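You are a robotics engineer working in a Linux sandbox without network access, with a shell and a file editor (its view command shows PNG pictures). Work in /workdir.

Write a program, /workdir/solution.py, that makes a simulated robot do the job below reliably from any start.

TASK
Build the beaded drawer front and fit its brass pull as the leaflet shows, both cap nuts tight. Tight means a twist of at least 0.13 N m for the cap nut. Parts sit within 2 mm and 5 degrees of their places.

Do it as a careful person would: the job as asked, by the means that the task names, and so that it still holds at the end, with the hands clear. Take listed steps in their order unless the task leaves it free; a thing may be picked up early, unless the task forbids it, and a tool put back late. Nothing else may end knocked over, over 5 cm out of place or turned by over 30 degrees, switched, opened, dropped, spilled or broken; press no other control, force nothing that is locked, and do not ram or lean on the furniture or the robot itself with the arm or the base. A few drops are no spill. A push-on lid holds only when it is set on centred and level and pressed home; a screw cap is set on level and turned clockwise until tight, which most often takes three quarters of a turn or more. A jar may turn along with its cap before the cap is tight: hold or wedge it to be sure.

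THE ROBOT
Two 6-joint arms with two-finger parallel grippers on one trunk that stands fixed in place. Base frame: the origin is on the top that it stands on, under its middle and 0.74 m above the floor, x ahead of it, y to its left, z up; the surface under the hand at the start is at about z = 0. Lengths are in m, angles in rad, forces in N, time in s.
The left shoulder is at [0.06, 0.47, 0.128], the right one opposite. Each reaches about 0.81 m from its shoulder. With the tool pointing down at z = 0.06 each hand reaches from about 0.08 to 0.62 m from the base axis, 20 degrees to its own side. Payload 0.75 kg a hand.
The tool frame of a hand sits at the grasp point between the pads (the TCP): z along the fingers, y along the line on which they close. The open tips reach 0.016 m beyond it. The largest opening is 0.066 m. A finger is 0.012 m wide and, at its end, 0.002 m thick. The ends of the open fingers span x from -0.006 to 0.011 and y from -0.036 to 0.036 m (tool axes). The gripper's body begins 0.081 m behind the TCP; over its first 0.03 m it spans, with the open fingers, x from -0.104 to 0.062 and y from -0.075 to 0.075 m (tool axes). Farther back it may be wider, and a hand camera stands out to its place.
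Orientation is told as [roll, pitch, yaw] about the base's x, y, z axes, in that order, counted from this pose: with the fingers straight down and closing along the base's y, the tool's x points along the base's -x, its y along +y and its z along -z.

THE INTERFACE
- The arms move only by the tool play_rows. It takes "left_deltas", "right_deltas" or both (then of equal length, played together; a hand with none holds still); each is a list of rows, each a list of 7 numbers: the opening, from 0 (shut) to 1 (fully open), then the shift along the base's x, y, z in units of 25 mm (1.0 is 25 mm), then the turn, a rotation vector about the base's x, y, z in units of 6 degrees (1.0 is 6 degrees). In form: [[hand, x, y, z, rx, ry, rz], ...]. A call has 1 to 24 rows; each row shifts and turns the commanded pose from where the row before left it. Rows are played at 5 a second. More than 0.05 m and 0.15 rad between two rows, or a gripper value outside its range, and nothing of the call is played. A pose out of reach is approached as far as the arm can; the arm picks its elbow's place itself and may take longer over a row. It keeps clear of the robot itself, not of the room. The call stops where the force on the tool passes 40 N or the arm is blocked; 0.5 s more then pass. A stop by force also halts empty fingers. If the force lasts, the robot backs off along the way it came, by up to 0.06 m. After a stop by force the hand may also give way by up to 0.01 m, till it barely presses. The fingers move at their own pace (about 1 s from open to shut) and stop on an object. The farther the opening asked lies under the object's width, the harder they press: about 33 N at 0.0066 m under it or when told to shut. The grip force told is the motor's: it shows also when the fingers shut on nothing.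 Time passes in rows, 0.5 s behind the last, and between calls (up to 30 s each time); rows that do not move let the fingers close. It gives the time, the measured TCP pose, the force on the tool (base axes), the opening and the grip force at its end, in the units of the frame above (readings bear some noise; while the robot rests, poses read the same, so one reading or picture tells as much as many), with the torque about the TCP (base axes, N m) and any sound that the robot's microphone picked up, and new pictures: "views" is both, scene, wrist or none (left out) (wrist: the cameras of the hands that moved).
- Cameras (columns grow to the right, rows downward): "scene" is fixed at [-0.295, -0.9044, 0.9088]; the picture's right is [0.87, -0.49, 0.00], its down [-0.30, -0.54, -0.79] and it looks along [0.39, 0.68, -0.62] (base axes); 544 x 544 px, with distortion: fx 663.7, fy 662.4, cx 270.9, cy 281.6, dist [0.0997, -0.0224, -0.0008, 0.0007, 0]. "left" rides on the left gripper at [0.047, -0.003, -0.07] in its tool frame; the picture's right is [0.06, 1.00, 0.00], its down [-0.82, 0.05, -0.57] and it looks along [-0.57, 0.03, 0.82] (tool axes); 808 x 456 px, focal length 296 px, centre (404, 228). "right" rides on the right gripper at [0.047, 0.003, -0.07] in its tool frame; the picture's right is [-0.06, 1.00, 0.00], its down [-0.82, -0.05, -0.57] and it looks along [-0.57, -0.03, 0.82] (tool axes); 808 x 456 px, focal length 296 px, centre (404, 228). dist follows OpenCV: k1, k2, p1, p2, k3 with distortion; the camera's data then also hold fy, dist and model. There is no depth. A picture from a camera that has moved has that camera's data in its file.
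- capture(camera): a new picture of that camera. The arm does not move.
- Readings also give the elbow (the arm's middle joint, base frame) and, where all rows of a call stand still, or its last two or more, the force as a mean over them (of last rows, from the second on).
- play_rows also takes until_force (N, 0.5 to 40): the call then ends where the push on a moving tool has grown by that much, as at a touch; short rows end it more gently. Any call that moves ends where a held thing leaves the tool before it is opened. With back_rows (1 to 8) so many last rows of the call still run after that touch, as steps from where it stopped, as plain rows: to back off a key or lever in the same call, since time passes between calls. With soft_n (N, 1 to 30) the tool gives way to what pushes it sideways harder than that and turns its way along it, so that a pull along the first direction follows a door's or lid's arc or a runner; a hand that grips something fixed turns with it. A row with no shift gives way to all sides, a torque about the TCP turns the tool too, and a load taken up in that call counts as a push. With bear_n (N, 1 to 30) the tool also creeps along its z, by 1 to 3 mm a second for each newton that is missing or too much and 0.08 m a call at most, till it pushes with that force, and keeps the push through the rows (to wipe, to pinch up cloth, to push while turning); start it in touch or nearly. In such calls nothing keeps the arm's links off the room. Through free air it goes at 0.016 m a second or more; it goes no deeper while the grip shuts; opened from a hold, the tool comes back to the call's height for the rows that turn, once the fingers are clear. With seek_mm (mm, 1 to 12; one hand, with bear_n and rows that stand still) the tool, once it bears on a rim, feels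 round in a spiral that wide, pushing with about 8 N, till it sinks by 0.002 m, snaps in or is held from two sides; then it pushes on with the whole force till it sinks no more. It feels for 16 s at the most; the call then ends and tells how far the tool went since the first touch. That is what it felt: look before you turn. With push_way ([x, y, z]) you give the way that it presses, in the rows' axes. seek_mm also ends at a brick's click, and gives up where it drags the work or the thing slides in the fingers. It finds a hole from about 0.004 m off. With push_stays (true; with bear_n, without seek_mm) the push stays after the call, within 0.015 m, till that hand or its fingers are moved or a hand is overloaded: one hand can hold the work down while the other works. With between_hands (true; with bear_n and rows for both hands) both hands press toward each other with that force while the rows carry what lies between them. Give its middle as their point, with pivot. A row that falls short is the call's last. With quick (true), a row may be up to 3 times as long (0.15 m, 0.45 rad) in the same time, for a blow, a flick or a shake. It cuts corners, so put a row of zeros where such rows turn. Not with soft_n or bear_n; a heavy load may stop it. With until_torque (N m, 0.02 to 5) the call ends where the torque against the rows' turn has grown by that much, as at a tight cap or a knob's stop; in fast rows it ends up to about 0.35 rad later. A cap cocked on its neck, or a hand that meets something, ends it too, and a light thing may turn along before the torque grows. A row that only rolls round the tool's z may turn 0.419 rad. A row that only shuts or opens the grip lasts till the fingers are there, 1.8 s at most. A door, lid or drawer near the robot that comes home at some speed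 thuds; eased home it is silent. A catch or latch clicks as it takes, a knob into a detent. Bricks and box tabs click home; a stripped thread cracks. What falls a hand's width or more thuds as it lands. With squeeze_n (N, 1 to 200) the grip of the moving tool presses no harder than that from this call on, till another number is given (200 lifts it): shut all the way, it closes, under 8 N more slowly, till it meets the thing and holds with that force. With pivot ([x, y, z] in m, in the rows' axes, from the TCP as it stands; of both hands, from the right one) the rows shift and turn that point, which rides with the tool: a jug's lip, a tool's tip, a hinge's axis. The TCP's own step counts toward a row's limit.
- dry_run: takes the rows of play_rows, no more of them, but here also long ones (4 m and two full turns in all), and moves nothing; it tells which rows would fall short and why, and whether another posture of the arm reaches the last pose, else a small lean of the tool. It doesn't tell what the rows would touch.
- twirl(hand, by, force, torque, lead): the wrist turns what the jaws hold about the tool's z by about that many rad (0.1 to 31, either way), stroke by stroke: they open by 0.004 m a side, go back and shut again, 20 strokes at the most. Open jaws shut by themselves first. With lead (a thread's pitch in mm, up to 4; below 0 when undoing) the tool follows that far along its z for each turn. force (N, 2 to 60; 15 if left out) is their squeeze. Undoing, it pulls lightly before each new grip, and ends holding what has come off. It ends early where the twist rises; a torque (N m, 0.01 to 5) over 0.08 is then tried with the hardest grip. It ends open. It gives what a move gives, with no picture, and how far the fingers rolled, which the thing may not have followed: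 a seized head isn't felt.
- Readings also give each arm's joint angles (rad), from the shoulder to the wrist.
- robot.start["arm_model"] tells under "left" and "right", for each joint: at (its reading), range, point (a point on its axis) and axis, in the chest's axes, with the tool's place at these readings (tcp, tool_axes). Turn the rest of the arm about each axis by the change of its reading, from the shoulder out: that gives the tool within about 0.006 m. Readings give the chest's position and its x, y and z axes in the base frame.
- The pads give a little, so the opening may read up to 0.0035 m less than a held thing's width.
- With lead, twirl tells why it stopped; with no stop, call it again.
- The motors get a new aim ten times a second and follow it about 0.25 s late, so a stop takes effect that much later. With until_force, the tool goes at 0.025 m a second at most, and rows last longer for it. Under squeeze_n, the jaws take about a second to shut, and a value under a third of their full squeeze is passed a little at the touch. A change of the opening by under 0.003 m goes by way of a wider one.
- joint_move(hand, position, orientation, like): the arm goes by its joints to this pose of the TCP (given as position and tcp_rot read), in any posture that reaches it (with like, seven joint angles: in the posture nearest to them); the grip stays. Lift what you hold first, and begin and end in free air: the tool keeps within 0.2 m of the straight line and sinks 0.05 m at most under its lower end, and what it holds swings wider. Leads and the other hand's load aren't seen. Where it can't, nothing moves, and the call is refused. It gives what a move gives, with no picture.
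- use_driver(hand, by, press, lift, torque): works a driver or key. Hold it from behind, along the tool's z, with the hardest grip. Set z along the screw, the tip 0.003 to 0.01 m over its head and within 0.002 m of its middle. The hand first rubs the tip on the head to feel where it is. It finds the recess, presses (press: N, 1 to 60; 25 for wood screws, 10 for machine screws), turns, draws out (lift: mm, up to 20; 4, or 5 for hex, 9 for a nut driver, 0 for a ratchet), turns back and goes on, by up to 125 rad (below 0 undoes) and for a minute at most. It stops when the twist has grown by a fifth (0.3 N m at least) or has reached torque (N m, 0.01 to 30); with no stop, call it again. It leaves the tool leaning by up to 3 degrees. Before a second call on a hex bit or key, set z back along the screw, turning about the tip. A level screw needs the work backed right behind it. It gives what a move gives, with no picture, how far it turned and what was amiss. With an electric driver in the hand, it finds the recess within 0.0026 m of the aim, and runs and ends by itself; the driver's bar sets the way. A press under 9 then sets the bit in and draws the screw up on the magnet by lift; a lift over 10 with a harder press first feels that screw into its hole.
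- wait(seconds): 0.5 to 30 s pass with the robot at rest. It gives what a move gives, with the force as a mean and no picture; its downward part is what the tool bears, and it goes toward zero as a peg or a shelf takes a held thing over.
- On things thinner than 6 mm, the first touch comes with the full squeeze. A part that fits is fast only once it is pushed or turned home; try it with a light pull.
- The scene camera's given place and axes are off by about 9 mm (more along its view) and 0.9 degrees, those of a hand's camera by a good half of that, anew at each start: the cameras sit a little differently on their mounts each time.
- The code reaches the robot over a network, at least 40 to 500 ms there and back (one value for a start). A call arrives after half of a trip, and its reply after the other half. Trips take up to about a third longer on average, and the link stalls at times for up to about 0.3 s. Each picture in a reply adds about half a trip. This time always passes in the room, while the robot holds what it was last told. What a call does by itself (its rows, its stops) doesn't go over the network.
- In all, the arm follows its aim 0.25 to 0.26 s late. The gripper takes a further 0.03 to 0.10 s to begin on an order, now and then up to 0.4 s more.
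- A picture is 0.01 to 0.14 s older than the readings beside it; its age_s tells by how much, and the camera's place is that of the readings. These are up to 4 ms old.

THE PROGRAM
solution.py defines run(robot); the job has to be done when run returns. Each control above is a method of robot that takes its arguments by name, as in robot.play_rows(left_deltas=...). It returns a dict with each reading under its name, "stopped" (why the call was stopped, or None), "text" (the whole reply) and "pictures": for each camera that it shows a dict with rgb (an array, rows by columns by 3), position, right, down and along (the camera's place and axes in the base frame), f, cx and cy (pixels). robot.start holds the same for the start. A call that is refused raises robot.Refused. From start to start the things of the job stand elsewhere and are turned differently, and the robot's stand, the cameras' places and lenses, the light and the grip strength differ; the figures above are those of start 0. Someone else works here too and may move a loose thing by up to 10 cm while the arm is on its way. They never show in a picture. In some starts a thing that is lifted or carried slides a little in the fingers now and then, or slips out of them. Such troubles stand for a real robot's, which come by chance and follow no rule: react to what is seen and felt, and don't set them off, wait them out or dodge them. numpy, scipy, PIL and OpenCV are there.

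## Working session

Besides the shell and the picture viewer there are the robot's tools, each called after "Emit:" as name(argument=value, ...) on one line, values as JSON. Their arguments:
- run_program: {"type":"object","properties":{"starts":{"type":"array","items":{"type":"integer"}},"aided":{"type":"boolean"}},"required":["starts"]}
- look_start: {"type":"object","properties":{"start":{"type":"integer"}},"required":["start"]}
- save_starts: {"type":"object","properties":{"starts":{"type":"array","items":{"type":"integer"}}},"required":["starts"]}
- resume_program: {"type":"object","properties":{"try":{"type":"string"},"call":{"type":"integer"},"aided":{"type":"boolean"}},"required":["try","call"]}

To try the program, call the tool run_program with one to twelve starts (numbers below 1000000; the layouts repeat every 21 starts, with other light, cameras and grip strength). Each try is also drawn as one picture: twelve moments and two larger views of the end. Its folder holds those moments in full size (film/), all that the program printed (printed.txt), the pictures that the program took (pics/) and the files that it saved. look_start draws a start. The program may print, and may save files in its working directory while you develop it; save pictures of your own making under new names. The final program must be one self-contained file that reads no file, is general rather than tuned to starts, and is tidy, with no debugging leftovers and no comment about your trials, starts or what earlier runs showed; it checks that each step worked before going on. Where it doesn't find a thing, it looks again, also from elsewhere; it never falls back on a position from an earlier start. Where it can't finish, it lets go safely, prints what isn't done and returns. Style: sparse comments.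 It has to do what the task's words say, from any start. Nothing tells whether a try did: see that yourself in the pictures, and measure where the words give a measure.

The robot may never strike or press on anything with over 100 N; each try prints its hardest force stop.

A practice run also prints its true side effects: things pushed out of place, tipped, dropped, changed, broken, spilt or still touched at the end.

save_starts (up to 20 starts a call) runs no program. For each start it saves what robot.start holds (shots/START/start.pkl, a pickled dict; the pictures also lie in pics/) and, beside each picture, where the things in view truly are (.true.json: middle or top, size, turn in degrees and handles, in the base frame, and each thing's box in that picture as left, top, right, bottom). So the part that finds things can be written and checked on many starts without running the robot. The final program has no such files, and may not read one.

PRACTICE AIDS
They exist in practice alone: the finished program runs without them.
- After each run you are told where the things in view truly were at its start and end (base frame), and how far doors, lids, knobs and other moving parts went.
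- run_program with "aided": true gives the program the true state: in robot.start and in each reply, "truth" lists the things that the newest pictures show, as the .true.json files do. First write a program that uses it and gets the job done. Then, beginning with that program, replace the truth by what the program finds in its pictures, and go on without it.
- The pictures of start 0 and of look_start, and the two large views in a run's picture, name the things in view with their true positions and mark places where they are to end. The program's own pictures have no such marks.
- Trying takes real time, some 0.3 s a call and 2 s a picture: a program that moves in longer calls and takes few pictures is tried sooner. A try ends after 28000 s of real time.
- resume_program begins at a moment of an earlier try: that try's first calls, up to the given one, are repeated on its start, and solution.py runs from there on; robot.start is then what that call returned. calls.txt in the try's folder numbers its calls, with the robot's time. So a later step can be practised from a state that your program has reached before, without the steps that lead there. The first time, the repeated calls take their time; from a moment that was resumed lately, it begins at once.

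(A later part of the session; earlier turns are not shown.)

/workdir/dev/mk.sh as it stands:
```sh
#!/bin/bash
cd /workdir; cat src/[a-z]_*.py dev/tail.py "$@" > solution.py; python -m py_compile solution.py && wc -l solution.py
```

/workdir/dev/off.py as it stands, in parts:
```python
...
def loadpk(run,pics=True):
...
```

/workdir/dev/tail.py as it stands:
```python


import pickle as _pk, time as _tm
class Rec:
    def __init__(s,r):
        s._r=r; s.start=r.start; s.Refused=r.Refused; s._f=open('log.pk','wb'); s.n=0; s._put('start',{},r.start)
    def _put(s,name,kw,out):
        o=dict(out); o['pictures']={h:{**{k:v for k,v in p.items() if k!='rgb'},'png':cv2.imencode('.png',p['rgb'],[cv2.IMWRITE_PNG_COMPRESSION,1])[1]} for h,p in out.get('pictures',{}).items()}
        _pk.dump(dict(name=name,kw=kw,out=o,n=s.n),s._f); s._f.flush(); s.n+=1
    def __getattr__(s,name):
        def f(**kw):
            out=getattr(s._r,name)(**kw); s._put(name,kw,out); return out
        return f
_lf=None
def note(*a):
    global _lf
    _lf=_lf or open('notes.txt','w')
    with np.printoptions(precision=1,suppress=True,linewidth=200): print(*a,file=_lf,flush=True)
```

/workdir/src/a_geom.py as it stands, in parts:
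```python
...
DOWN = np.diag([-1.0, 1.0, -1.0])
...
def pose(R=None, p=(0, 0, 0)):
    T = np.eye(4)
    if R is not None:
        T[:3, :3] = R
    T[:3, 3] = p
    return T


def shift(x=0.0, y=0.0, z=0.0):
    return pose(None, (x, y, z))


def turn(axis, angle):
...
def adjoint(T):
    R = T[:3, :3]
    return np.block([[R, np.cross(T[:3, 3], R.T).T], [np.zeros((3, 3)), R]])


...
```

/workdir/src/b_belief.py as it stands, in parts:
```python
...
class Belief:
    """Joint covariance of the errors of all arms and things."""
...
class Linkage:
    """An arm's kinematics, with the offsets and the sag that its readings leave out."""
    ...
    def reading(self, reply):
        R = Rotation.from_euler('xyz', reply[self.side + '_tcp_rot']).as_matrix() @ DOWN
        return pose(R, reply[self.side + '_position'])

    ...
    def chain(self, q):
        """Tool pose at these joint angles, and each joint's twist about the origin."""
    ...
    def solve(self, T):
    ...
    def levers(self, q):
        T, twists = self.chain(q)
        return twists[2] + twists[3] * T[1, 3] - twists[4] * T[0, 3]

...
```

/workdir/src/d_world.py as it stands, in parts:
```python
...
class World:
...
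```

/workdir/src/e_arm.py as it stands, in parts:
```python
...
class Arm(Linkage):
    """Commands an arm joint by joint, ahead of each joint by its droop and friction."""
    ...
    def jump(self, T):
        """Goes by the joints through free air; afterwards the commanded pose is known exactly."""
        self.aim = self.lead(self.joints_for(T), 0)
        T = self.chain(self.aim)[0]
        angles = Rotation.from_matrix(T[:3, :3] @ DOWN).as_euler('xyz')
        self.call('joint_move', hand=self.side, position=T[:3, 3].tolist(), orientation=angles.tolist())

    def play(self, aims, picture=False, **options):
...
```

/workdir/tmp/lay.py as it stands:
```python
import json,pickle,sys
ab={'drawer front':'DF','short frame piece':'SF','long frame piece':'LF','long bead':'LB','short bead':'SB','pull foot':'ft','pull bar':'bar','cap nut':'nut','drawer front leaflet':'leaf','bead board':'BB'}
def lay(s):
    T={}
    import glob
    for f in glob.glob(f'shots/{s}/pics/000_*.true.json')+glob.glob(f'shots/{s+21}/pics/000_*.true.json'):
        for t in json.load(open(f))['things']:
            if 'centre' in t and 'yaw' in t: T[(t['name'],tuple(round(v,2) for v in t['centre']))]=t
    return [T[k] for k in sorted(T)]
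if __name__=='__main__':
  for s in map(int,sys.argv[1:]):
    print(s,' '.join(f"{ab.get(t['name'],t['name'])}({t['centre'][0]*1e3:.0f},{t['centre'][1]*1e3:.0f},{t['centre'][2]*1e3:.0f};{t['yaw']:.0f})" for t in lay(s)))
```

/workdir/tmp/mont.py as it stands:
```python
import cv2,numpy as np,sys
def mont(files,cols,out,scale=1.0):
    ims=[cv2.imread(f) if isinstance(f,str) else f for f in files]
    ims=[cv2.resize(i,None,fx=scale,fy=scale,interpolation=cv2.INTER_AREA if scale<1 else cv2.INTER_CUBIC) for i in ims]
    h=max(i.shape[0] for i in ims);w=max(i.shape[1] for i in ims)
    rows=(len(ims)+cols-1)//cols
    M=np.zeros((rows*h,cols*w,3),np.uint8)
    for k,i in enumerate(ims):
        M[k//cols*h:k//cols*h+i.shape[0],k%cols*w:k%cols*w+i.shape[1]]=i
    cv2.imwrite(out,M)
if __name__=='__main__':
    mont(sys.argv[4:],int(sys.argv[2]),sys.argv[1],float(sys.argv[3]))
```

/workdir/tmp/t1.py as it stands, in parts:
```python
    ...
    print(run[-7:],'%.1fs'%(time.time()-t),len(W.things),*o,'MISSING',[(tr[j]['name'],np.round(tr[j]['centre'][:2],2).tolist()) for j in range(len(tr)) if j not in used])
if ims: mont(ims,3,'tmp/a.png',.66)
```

```bash
cd /workdir; cat > tmp/t2.py <<'E'
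exec(open('/workdir/dev/off.py').read())
L=loadpk(sys.argv[1],False);B=Belief();a=Linkage(B,'left',L[0]['out'])
print(a.links*1e3,a.shoulder*1e3)
e=L[1];T=pose(Rotation.from_euler('xyz',e['kw']['orientation']).as_matrix()@DOWN,e['kw']['position']);q0=a.q;c0=q0;j0=q0
for e in L[3:int(sys.argv[3])]:
    if 'left_deltas' not in e['kw']: continue
    for r in np.array(e['kw']['left_deltas']):
        T=pose(Rotation.from_rotvec(r[4:]*np.radians(6)).as_matrix()@T[:3,:3],T[:3,3]+r[1:4]*.025)
    c=a.solve(T);R=a.reading(e['out']);q=a.solve(R)
    j=np.array(e['out']['left_joint angles'])[[0,1,3,4,5,6]]*[-1,1,1,-1,1,-1]+[0,.1958,-.1958,0,0,0]
    if e['n']>int(sys.argv[2]): print(e['n'],'dcmd',((c-c0)*1e3).round(),'dj',((j-j0)*1e3).round(),'q-j',((q-j)*1e3).round(),'lag',((c-j)*1e3).round(),(a.chain(j)[0]-R)[:3,3]*1e3)
    q0=q;c0=c;j0=j
print(q,e['out']['text'])
E
python tmp/t2.py runs/007_start1 14 34
```

```text
[305.9 300.  199.7] [ 60.1 470.  127.9]
15 dcmd [   3.  -36.  146.    0. -119.   -5.] dj [   0.  -14.  141.    0. -125.    2.] q-j [-1.  0. -2.  1.  1. -1.] lag [ -4. -44.  10.   2.  -8.  -3.] [ 0.1  0.4 -0.4]
16 dcmd [ 4.  3. -6. -6.  9. -3.] dj [ 0.  0.  0. -1.  3. -4.] q-j [-1. -3.  4. -0. -4. -1.] lag [ -1. -40.   3.  -3.  -2.  -3.] [ 0.5  0.5 -0.2]
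17 dcmd [-0. -7.  4.  2. -2. 13.] dj [-2.  0. -3. -2. 14.  4.] q-j [ 1.  1. -3.  0.  2. -1.] lag [  1. -47.  10.   1. -18.   6.] [-0.5 -0.2 -0.1]
18 dcmd [ 0. -6.  9.  1. -7. -5.] dj [  2.  -5.   1.   0. -10.   0.] q-j [-1. -2.  3. -1. -3. -2.] lag [ -1. -48.  18.   2. -15.   1.] [ 0.5  0.5 -0.3]
19 dcmd [ 0.  3. -8.  3.  7. -1.] dj [0. 0. 0. 2. 5. 0.] q-j [-1. -2.  2.  0. -3. -1.] lag [ -1. -45.  10.   3. -14.   1.] [ 0.3  0.6 -0.4]
20 dcmd [ -0.  -8.  12.  -2. -12.  -5.] dj [ 0. -3.  2.  0. -5.  0.] q-j [-1.  0. -1. -1. -1. -1.] lag [ -1. -50.  20.   1. -21.  -4.] [ 0.3  0.7 -0.2]
21 dcmd [ 0. -3.  3. -1. -3. -1.] dj [  0. -11.  16.   0. -20.  -4.] q-j [-1. -1.  1. -1. -1. -1.] lag [ -1. -41.   7.  -1.  -4.  -1.] [ 0.6  0.4 -0.3]
22 dcmd [ 0. 22. -7. -0.  4. 11.] dj [-2. -1.  0.  0. 11.  4.] q-j [ 1. -1.  0. -2. -0. -1.] lag [  1. -18.   0.  -1. -11.   6.] [-0.2 -0.2 -0.6]
23 dcmd [ 0.  4. -1. -1. -4. -9.] dj [ 0.  7. -7.  0.  0.  0.] q-j [ 0. -0. -0. -1.  2. -2.] lag [  1. -21.   6.  -2. -16.  -3.] [ 0.2 -0.2 -0.3]
24 dcmd [ -1. -34.  20.   0.  -6.  -1.] dj [ 2. -7.  7. -2. -5.  0.] q-j [-1. -1.  0.  1. -1. -1.] lag [ -2. -48.  20.   1. -16.  -4.] [ 0.4  0.4 -0.6]
25 dcmd [ 0.  0. -1.  0.  4. -1.] dj [ 0. -2.  2.  0.  0.  0.] q-j [-1. -1.  2.  1. -2. -1.] lag [ -1. -46.  16.   1. -13.  -5.] [ 0.3  0.4 -0.1]
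26 dcmd [ 0. 12.  3. -0. -2. -1.] dj [-2. -2.  8.  0. -4. -4.] q-j [ 1.  1. -2. -0.  0. -0.] lag [  1. -31.  11.   1. -11.  -2.] [-0.6 -0.1  0.3]
27 dcmd [  0.   1. -11.  -1.   3.  10.] dj [ 0.  2. -1.  2.  2.  2.] q-j [ 1. -0. -2. -1.  0. -1.] lag [  1. -32.   2.  -2. -10.   7.] [-0.5 -0.2 -0.6]
28 dcmd [ 0.  0. -1. -4.  1.  1.] dj [ 0.  0. -7. -2.  7.  4.] q-j [ 0. -0. -2.  0.  1. -2.] lag [  1. -32.   8.  -4. -16.   3.] [-0.3 -0.  -0.8]
29 dcmd [ -1.  17.  -8.   8.   3. -11.] dj [ 0.  0. -4.  5. -9. -4.] q-j [ 1.  0. -1. -0.  1. -1.] lag [  0. -16.   4.  -1.  -4.  -4.] [-0.3 -0.3 -0. ]
30 dcmd [  1. -31.  21.  -8. -10.  10.] dj [ 0.  0.  2. -3.  0.  2.] q-j [ 1. -2.  3.  0. -3.  1.] lag [  1. -46.  23.  -6. -13.   4.] [-0.5 -0.3 -0.1]
31 dcmd [ 0. -2.  7. -1. -4. -9.] dj [ 0. -2. 10. -4. -2. -4.] q-j [ 1. -0.  1. -1.  1.  0.] lag [  1. -47.  20.  -4. -15.  -1.] [-0.2 -0.6  0.1]
32 dcmd [ 0. -3.  4.  6.  2.  9.] dj [  0.  -7.  13.   0. -10.   6.] q-j [ 1. -1.  3.  0. -3. -1.] lag [  1. -43.  11.   2.  -3.   1.] [-0.4 -0.3  0.3]
33 dcmd [-0. -3. -4.  1. -8. -8.] dj [ 0.  0. -2.  0.  4.  0.] q-j [ 1. -0.  1.  1. -2. -1.] lag [  1. -46.   9.   3. -15.  -7.] [-0.5 -0.2  0.2]
[-0.8  0.9  0.6 -0.   1.6  0.2] t: 63.1
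left_position: [0.4286, 0.0706, 0.1208]
left_tcp_rot: [-0.005, -0.007, -1.058]
left_ft_force: [6.6, -7.8, -0.9]
left_ft_torque: [0.09, 0.09, -0.06]
left_grip_width: 0.0
left_grasp_force: 23.3
left_joint angles: [0.824, 0.719, 0.0, 0.831, 0.007, 1.587, -0.236]
left_elbow: [0.2245, 0.2916, 0.3159]
right_position: [0.2802, -0.47, 0.2609]
right_tcp_rot: [0.0, 0.0, 0.0]
right_ft_force: [0.2, -0.1, 0.2]
right_ft_torque: [-0.01, 0.01, -0.08]
right_grip_width: 0.0659
right_grasp_force: 0.1
right_joint angles: [0.0, -0.452, 0.0, 1.901, 0.0, 1.693, 0.0]
right_elbow: [-0.0158, -0.4708, 0.4251]
left joints allow a turn about the tool's z of: [2.793, -3.142]
chest position: [0.0001, 0.0, 0.1279]
chest axes: [[1.0, 0.0, 0.0], [0.0, 1.0, 0.0], [0.0, 0.0, 1.0]]
```

```bash
cd /workdir; cat > dev/p8.py <<'E'
def tooldown(x,y,z,az,tilt=0): return shift(x,y,z)@turn(2,az)@turn(1,-tilt)@pose(DOWN)
def run(robot):
    robot=Rec(robot); W=World(); a=Arm(W.belief,'left',robot)
    a.jump(tooldown(.36,.15,.12,-.8))
    for k in range(4): a.play([a.aim]*2)
    for j,st,n in((4,2,8),(3,2,5),(5,3,5),(0,2,6),(2,3,6),(1,3,7)):
        for d in [1]*n+[-1]*(2*n)+[1]*n:
            q=a.aim.copy(); q[j]+=d*st*1e-3; a.play([q])
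E
dev/mk.sh dev/p8.py
```

```text
810 solution.py
```

Emit:
run_program(starts=[1])

```text
start 1: the program ran to its end; ended at 121 s after 153 calls; force stops 0; side effects: none; picture: runs/008_start1/film.png
truly, at the start (base frame, m): drawer front middle [0.347, -0.041, 0.031], turned -178.0 degrees; short frame piece middle [0.251, 0.258, 0.013], turned -88.0 degrees; long frame piece middle [0.391, 0.263, 0.013], turned -88.0 degrees; long bead middle [0.454, -0.374, 0.017], turned -93.0 degrees; short bead middle [0.378, -0.309, 0.017], turned -93.0 degrees; pull foot middle [0.253, -0.173, 0.01], turned -52.0 degrees; short frame piece middle [0.073, 0.225, 0.007], turned -117.0 degrees; long frame piece middle [0.461, 0.266, 0.013], turned -88.0 degrees; long bead middle [0.414, -0.371, 0.017], turned -93.0 degrees; short bead middle [0.37, -0.429, 0.017], turned -93.0 degrees; pull foot middle [0.448, -0.192, 0.01], turned -72.0 degrees; pull bar middle [0.316, -0.366, 0.017], turned -93.0 degrees; cap nut middle [0.26, -0.405, 0.013], turned -117.0 degrees; cap nut middle [0.243, -0.449, 0.013], turned -93.0 degrees; fingertip towel middle [0.454, 0.479, 0.019]; fingertip towel middle [0.28, 0.51, 0.023]
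truly, at the end (base frame, m): drawer front middle [0.347, -0.041, 0.031], turned -178.0 degrees; short frame piece middle [0.251, 0.258, 0.013], turned -88.0 degrees; long frame piece middle [0.391, 0.263, 0.013], turned -88.0 degrees; long bead middle [0.454, -0.374, 0.017], turned -93.0 degrees; short bead middle [0.378, -0.309, 0.017], turned -93.0 degrees; pull foot middle [0.253, -0.173, 0.01], turned -52.0 degrees; short frame piece middle [0.073, 0.225, 0.007], turned -117.0 degrees; long frame piece middle [0.461, 0.266, 0.013], turned -88.0 degrees; long bead middle [0.414, -0.371, 0.017], turned -93.0 degrees; short bead middle [0.37, -0.429, 0.017], turned -93.0 degrees; pull foot middle [0.448, -0.192, 0.01], turned -72.0 degrees; pull bar middle [0.316, -0.366, 0.017], turned -93.0 degrees; cap nut middle [0.26, -0.405, 0.013], turned -117.0 degrees; cap nut middle [0.243, -0.449, 0.013], turned -93.0 degrees; frame board middle [0.356, 0.262, 0.005], turned -88.0 degrees; bead board middle [0.346, -0.367, 0.007], turned -93.0 degrees
```

```bash
cd /workdir; cat > tmp/t2.py <<'E'
exec(open('/workdir/dev/off.py').read())
import matplotlib; matplotlib.use('Agg'); import matplotlib.pyplot as plt
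L=loadpk(sys.argv[1],False);B=Belief();a=Linkage(B,'left',L[0]['out'])
e=L[1];T=pose(Rotation.from_euler('xyz',e['kw']['orientation']).as_matrix()@DOWN,e['kw']['position']);X=[]
for e in L[2:]:
    for r in np.array(e['kw']['left_deltas']):
        T=pose(Rotation.from_rotvec(r[4:]*np.radians(6)).as_matrix()@T[:3,:3],T[:3,3]+r[1:4]*.025)
    c=a.solve(T);R=a.reading(e['out']);q=a.solve(R)
    j=np.array(e['out']['left_joint angles'])[[0,1,3,4,5,6]]*[-1,1,1,-1,1,-1]+[0,.1958,-.1958,0,0,0]
    X.append((c,q,j))
X=np.array(X);X=(X-X[0,0])*1e3
f,ax=plt.subplots(6,1,figsize=(14,11))
for j in range(6): ax[j].plot(X[:,:,j],'.-');ax[j].grid()
plt.tight_layout();plt.savefig('tmp/a.png',dpi=90)
E
python tmp/t2.py runs/008_start1
```

```text
Traceback (most recent call last):
  File "/workdir/tmp/t2.py", line 2, in <module>
    import matplotlib; matplotlib.use('Agg'); import matplotlib.pyplot as plt
    ^^^^^^^^^^^^^^^^^
ModuleNotFoundError: No module named 'matplotlib'
```

```bash
cd /workdir; cat >> dev/off.py <<'E'
def plot(X,out='tmp/a.png',w=1400,h=170):
    ims=[]
    for Y in X:
        Y=np.array(Y);im=np.full((h,w,3),255,np.uint8);lo,hi=Y.min(),Y.max();sc=(h-20)/(hi-lo+1e-9)
        for g in np.arange(np.ceil(lo/5)*5,hi,5): cv2.line(im,(0,int(h-10-(g-lo)*sc)),(w,int(h-10-(g-lo)*sc)),(225,225,225))
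        for y,c in zip(Y.T,[(255,0,0),(0,0,255),(0,160,0),(0,0,0)]):
            cv2.polylines(im,[np.int32(np.c_[np.arange(len(y))*(w-1)/len(y),h-10-(y-lo)*sc])],False,c,1,cv2.LINE_AA)
        cv2.putText(im,'%.0f..%.0f'%(lo,hi),(5,15),0,.5,(0,0,0));im[-1]=0;ims.append(im)
    cv2.imwrite(out,np.vstack(ims))
E
sed -i '/matplotlib/d;/^f,ax/d;/^for j in range(6): ax/d;s/^plt.tight.*/plot(X.transpose(2,0,1))/' tmp/t2.py; python tmp/t2.py runs/008_start1
```

```text
(no output)
```

View /workdir/tmp/a.png

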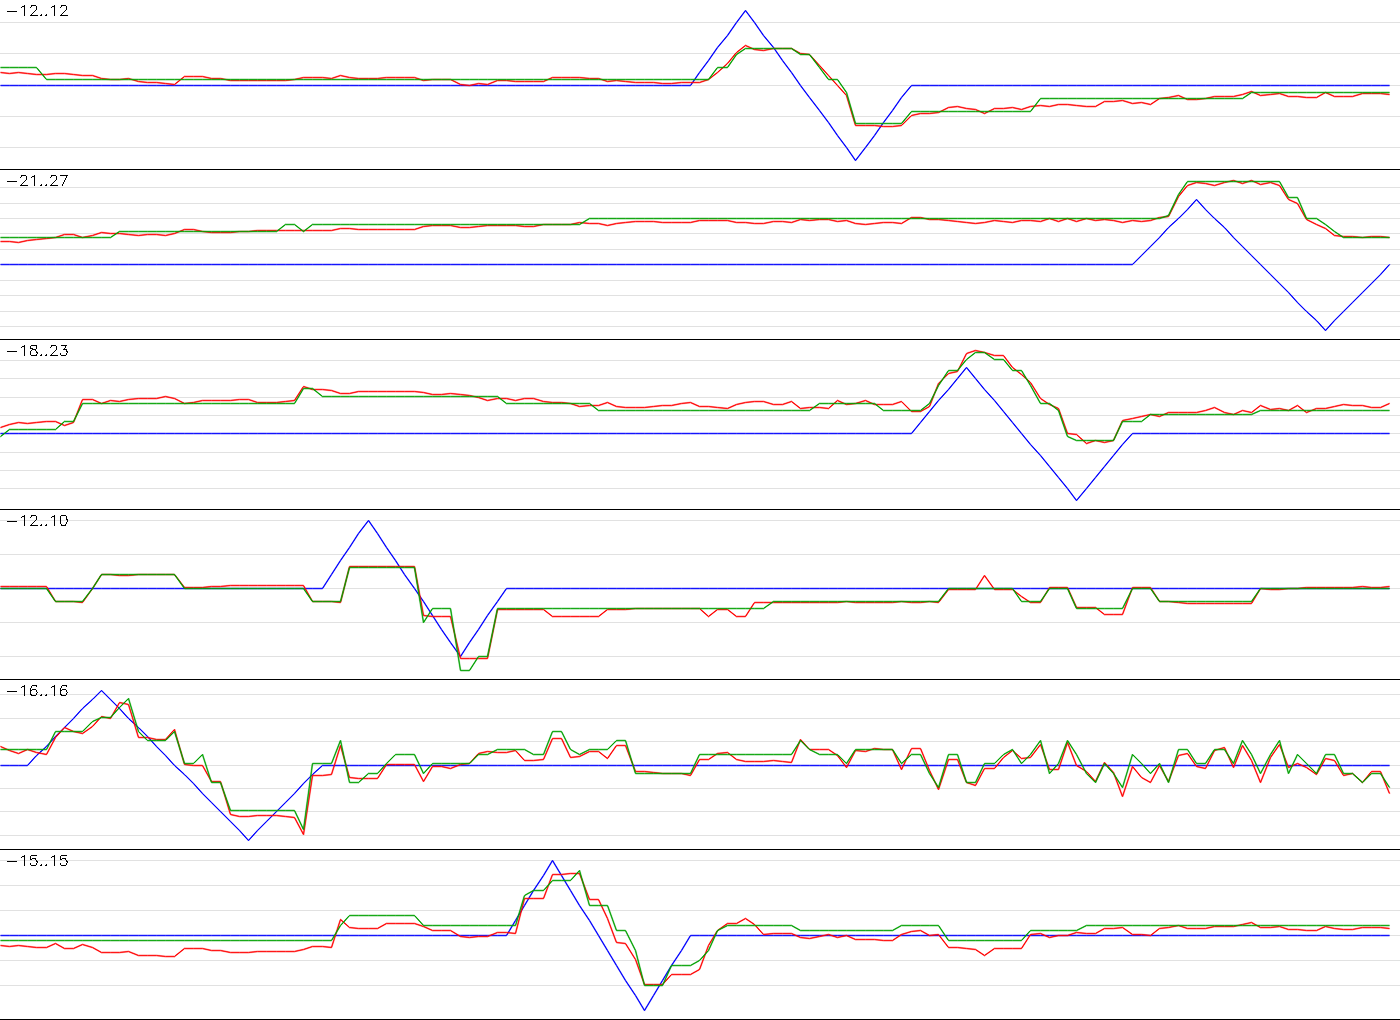

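```bash
cd /workdir; cat > tmp/t3.py <<'E'
exec(open('/workdir/dev/off.py').read())
L=loadpk(sys.argv[1],False);B=Belief();a=Linkage(B,'left',L[0]['out'])
e=L[1];T=pose(Rotation.from_euler('xyz',e['kw']['orientation']).as_matrix()@DOWN,e['kw']['position']);X=[]
for e in L[2:]:
    for r in np.array(e['kw']['left_deltas']):
        T=pose(Rotation.from_rotvec(r[4:]*np.radians(6)).as_matrix()@T[:3,:3],T[:3,3]+r[1:4]*.025)
    c=a.solve(T);R=a.reading(e['out']);q=a.solve(R)
    J=adjoint(shift(*-R[:3,3]))@a.chain(q)[1]
    X.append(((c-q)*1e3,-J.T@np.r_[e['out']['left_ft_force'],e['out']['left_ft_torque']]))
X=np.array(X)
for j in range(6):
    k=np.polyfit(X[:,0,j],X[:,1,j],1);print(j,'kp %.0f'%(k[0]*1e3),'corr %.2f'%np.corrcoef(X[:,:,j].T)[0,1],'tau sd %.3f'%X[:,1,j].std(),'res %.3f'%np.std(X[:,1,j]-np.polyval(k,X[:,0,j])))
X-=X.mean(0);X[:,1]*=X[:,0].std(0)/X[:,1].std(0)
plot(X.transpose(2,0,1))
E
python tmp/t3.py runs/008_start1
```

```text
0 kp 42 corr 0.47 tau sd 0.233 res 0.206
1 kp 53 corr 0.40 tau sd 0.661 res 0.606
2 kp 272 corr 0.60 tau sd 1.407 res 1.121
3 kp 12 corr 0.19 tau sd 0.120 res 0.118
4 kp 147 corr 0.54 tau sd 0.803 res 0.675
5 kp 2 corr 0.06 tau sd 0.064 res 0.063
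```

View /workdir/tmp/a.png

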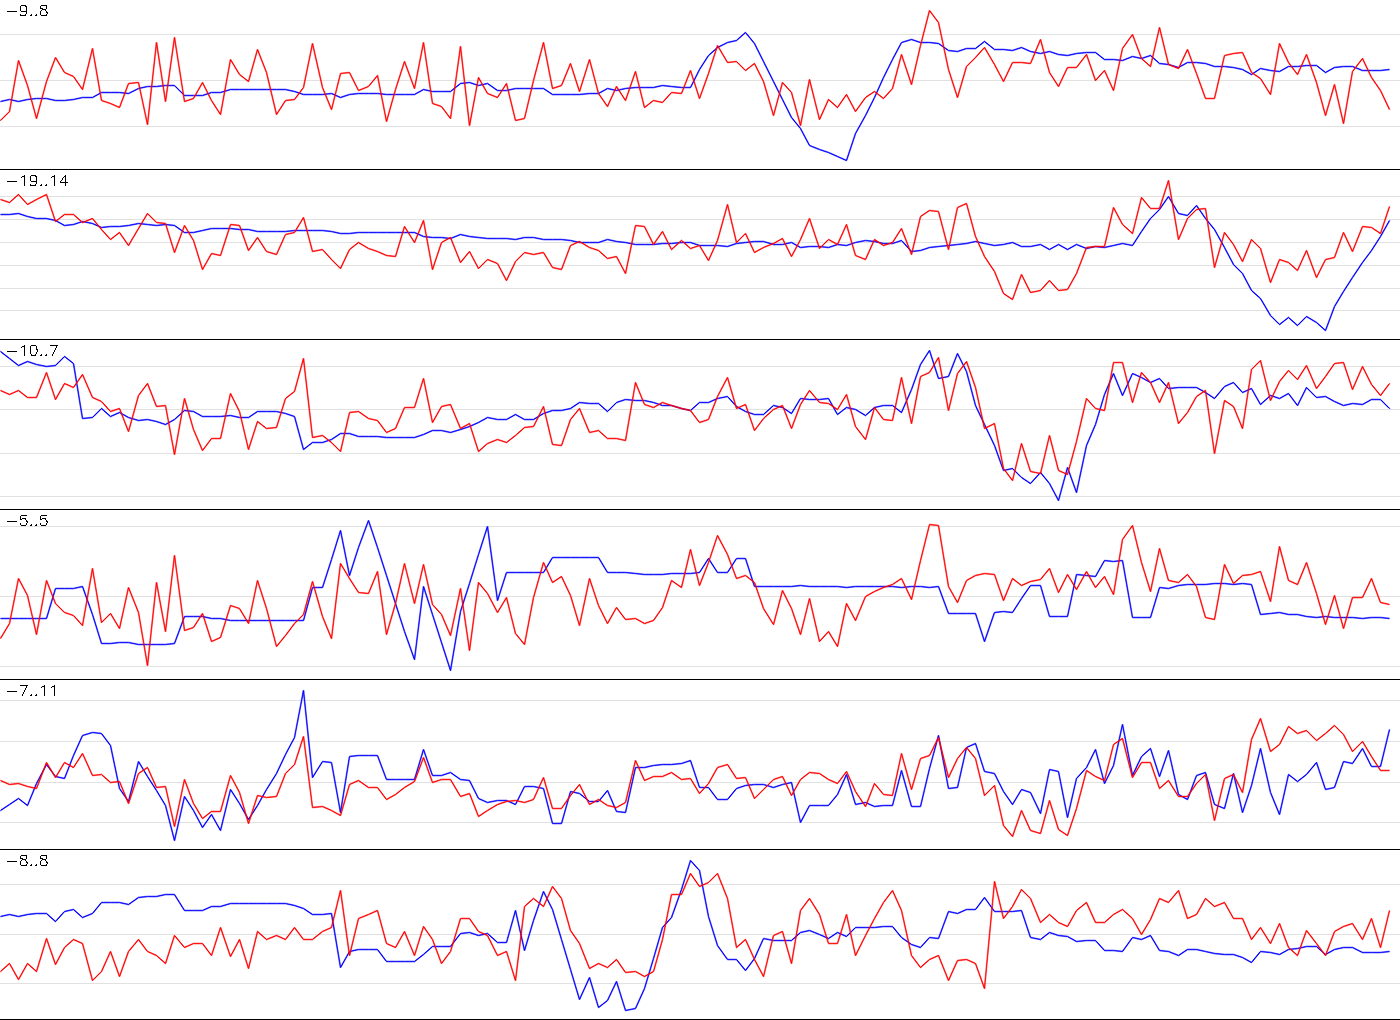

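```bash
cd /workdir; cat > tmp/t2.py <<'E'
exec(open('/workdir/dev/off.py').read())
for run in sys.argv[1:]:
  L=loadpk(run,False);B=Belief()
  for h in('left','right'):
    a=Linkage(B,h,L[0]['out']);X=[]
    e=L[1 if h=='left' else 2];T=pose(Rotation.from_euler('xyz',e['kw']['orientation']).as_matrix()@DOWN,e['kw']['position'])
    for e in L[3:]:
        if h+'_deltas' not in e['kw']: continue
        for r in np.array(e['kw'][h+'_deltas']):
            T=pose(Rotation.from_rotvec(r[4:]*np.radians(6)).as_matrix()@T[:3,:3],T[:3,3]+r[1:4]*.025)
        c=a.solve(T);R=a.reading(e['out']);q=a.solve(R);X.append((c-q-Arm.DROOP*a.levers(q))*1e3)
        if len(sys.argv)==2 and len(X)<15 and h=='left': print(e['n'],len(e['kw'][h+'_deltas']),X[-1],q,[l for l in e['out']['text'].split('\n') if ':' not in l or 'short' in l or 'note' in l])
    X=np.array(X)[15:];print(run[-2:],h,X.mean(0),X.std(0))
E
python tmp/t2.py runs/007_start1; python tmp/t2.py runs/007*
```

```text
3 5 [-1.7 -2.3  8.3 -4.1  3.6 -0.6] [-0.3 -0.3  1.7  0.   1.7 -0. ] []
4 15 [-1.7  1.9 -5.6 -2.6 -5.9  7.6] [-1.3 -0.3  1.7  0.   1.7 -0. ] []
5 9 [-7.4  4.9 -9.   1.5  1.5  6.3] [-1.4  0.1  1.3 -0.   1.7 -0. ] []
6 9 [ 6.5  8.  -8.9 -1.2 -1.  -1.9] [-1.3  0.5  0.9  0.   1.6 -0. ] []
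7 24 [ 4.   8.7 -3.8  3.3  1.3  3.3] [-1.   0.6  0.9 -0.   1.5  1.3] []
8 24 [-0.7 -1.8 10.8  0.1 -7.7 -6.7] [-1.   0.6  0.9 -0.   1.5 -0.5] []
9 13 [-0.9 -2.5 14.3  0.3 -2.1 -4.9] [-1.   0.6  0.9 -0.   1.5 -1.3] []
10 21 [  4.8 -20.8  13.    1.1  -7.    8.5] [-0.8  0.5  0.9 -0.   1.6 -0. ] []
11 8 [  7.6 -12.6  15.5  -2.8  -0.3   7.5] [-0.8  0.1  1.3  0.   1.7 -0. ] []
12 13 [  5.2   2.5   7.5   2.8 -10.9  -1.8] [-0.3  0.5  0.9 -0.   1.6 -0. ] []
13 9 [  8.9 -10.3  14.2   0.    1.7   9.5] [-0.2  0.1  1.3  0.   1.7 -0. ] []
14 20 [ -6.3  -1.5  12.1   0.8 -11.5   4.9] [-0.8  1.   0.5 -0.   1.7  0.2] []
15 5 [ -3.6 -26.2  22.8   1.7  -8.7  -2.6] [-0.8  0.9  0.6 -0.   1.6  0.2] []
16 2 [  0.3 -19.9  10.5  -2.6   1.5  -1.6] [-0.8  0.9  0.6 -0.   1.6  0.2] []
t1 left [ -0.  -10.4  17.6   0.3  -8.7   1.6] [ 1.4 10.9  5.3  2.5  4.   3.1]
t1 right [-0.5 -2.3 -2.8  0.9  1.5 -3.4] [2.1 9.9 4.8 2.7 3.9 4.5]
t1 left [ -0.  -10.4  17.6   0.3  -8.7   1.6] [ 1.4 10.9  5.3  2.5  4.   3.1]
t1 right [-0.5 -2.3 -2.8  0.9  1.5 -3.4] [2.1 9.9 4.8 2.7 3.9 4.5]
12 left [ 0.1 -1.2 -3.   0.4  2.6 -0.2] [1.4 9.6 5.7 2.7 4.4 3.8]
12 right [-0.  -6.4  7.   1.1 -1.8  1.2] [1.4 9.7 5.9 2.8 5.1 3.5]
14 left [ 0.3 -6.8  6.1  0.4 -0.9  2.6] [ 2.7 11.4  6.2  2.5  4.4  4.1]
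14 right [-0.2 -7.3  5.9 -0.8 -2.1 -0.4] [ 1.8 10.4  6.   2.5  4.9  3.5]
15 left [-0.2 -2.6  2.  -0.5 -1.9 -1.8] [ 1.5 10.5  6.3  2.8  5.3  4.3]
15 right [-1.1 -8.3  6.9  0.8 -2.6  0.3] [ 2.3 11.2  6.3  2.8  4.9  4.1]
17 left [ 0.2 -9.  11.4  0.6 -5.2 -0.9] [1.7 9.4 4.2 2.6 3.7 3.2]
17 right [ 0.  -4.4  4.8 -0.6 -3.4 -0.7] [ 1.4 11.   4.5  2.7  4.   3.2]
18 left [ 0.  -7.4  2.5 -1.3  2.8 -0.7] [ 1.5 11.4  7.   2.   5.6  3.8]
18 right [ 0.  -6.1  2.9  1.3  1.3 -0.8] [ 1.5 10.6  6.   2.6  4.3  3. ]
19 left [ 0.1 -8.2  2.8 -1.1  2.6 -0.3] [ 2.2 10.   5.4  2.6  4.1  3.6]
19 right [ -0.7 -15.4  21.2   1.6 -10.2  -2. ] [ 2.9 10.8  5.   2.5  4.1  4.3]
20 left [  0.2 -11.6  16.2  -0.3  -6.8   2.1] [ 1.6 11.   5.5  2.8  4.2  3.3]
20 right [-1.2 -6.8  0.2  0.5  2.1 -0.8] [ 1.8 11.2  5.4  2.6  4.4  3.1]
t4 left [ 0.  -7.7  6.4  0.4 -2.3  1.2] [ 1.9 10.9  5.1  2.2  4.4  3.3]
t4 right [-0.1 -8.6  3.7  0.6  1.9  0.5] [1.7 9.2 5.2 2.3 4.4 3.1]
t8 left [ 0.3 -9.6  7.4  0.3 -0.3  1.9] [ 2.  10.9  5.2  2.6  3.9  3.1]
t8 right [ 1.3 -4.9 -1.1 -0.5  4.8  0.7] [ 1.8 10.   5.3  3.   4.5  4.1]
```

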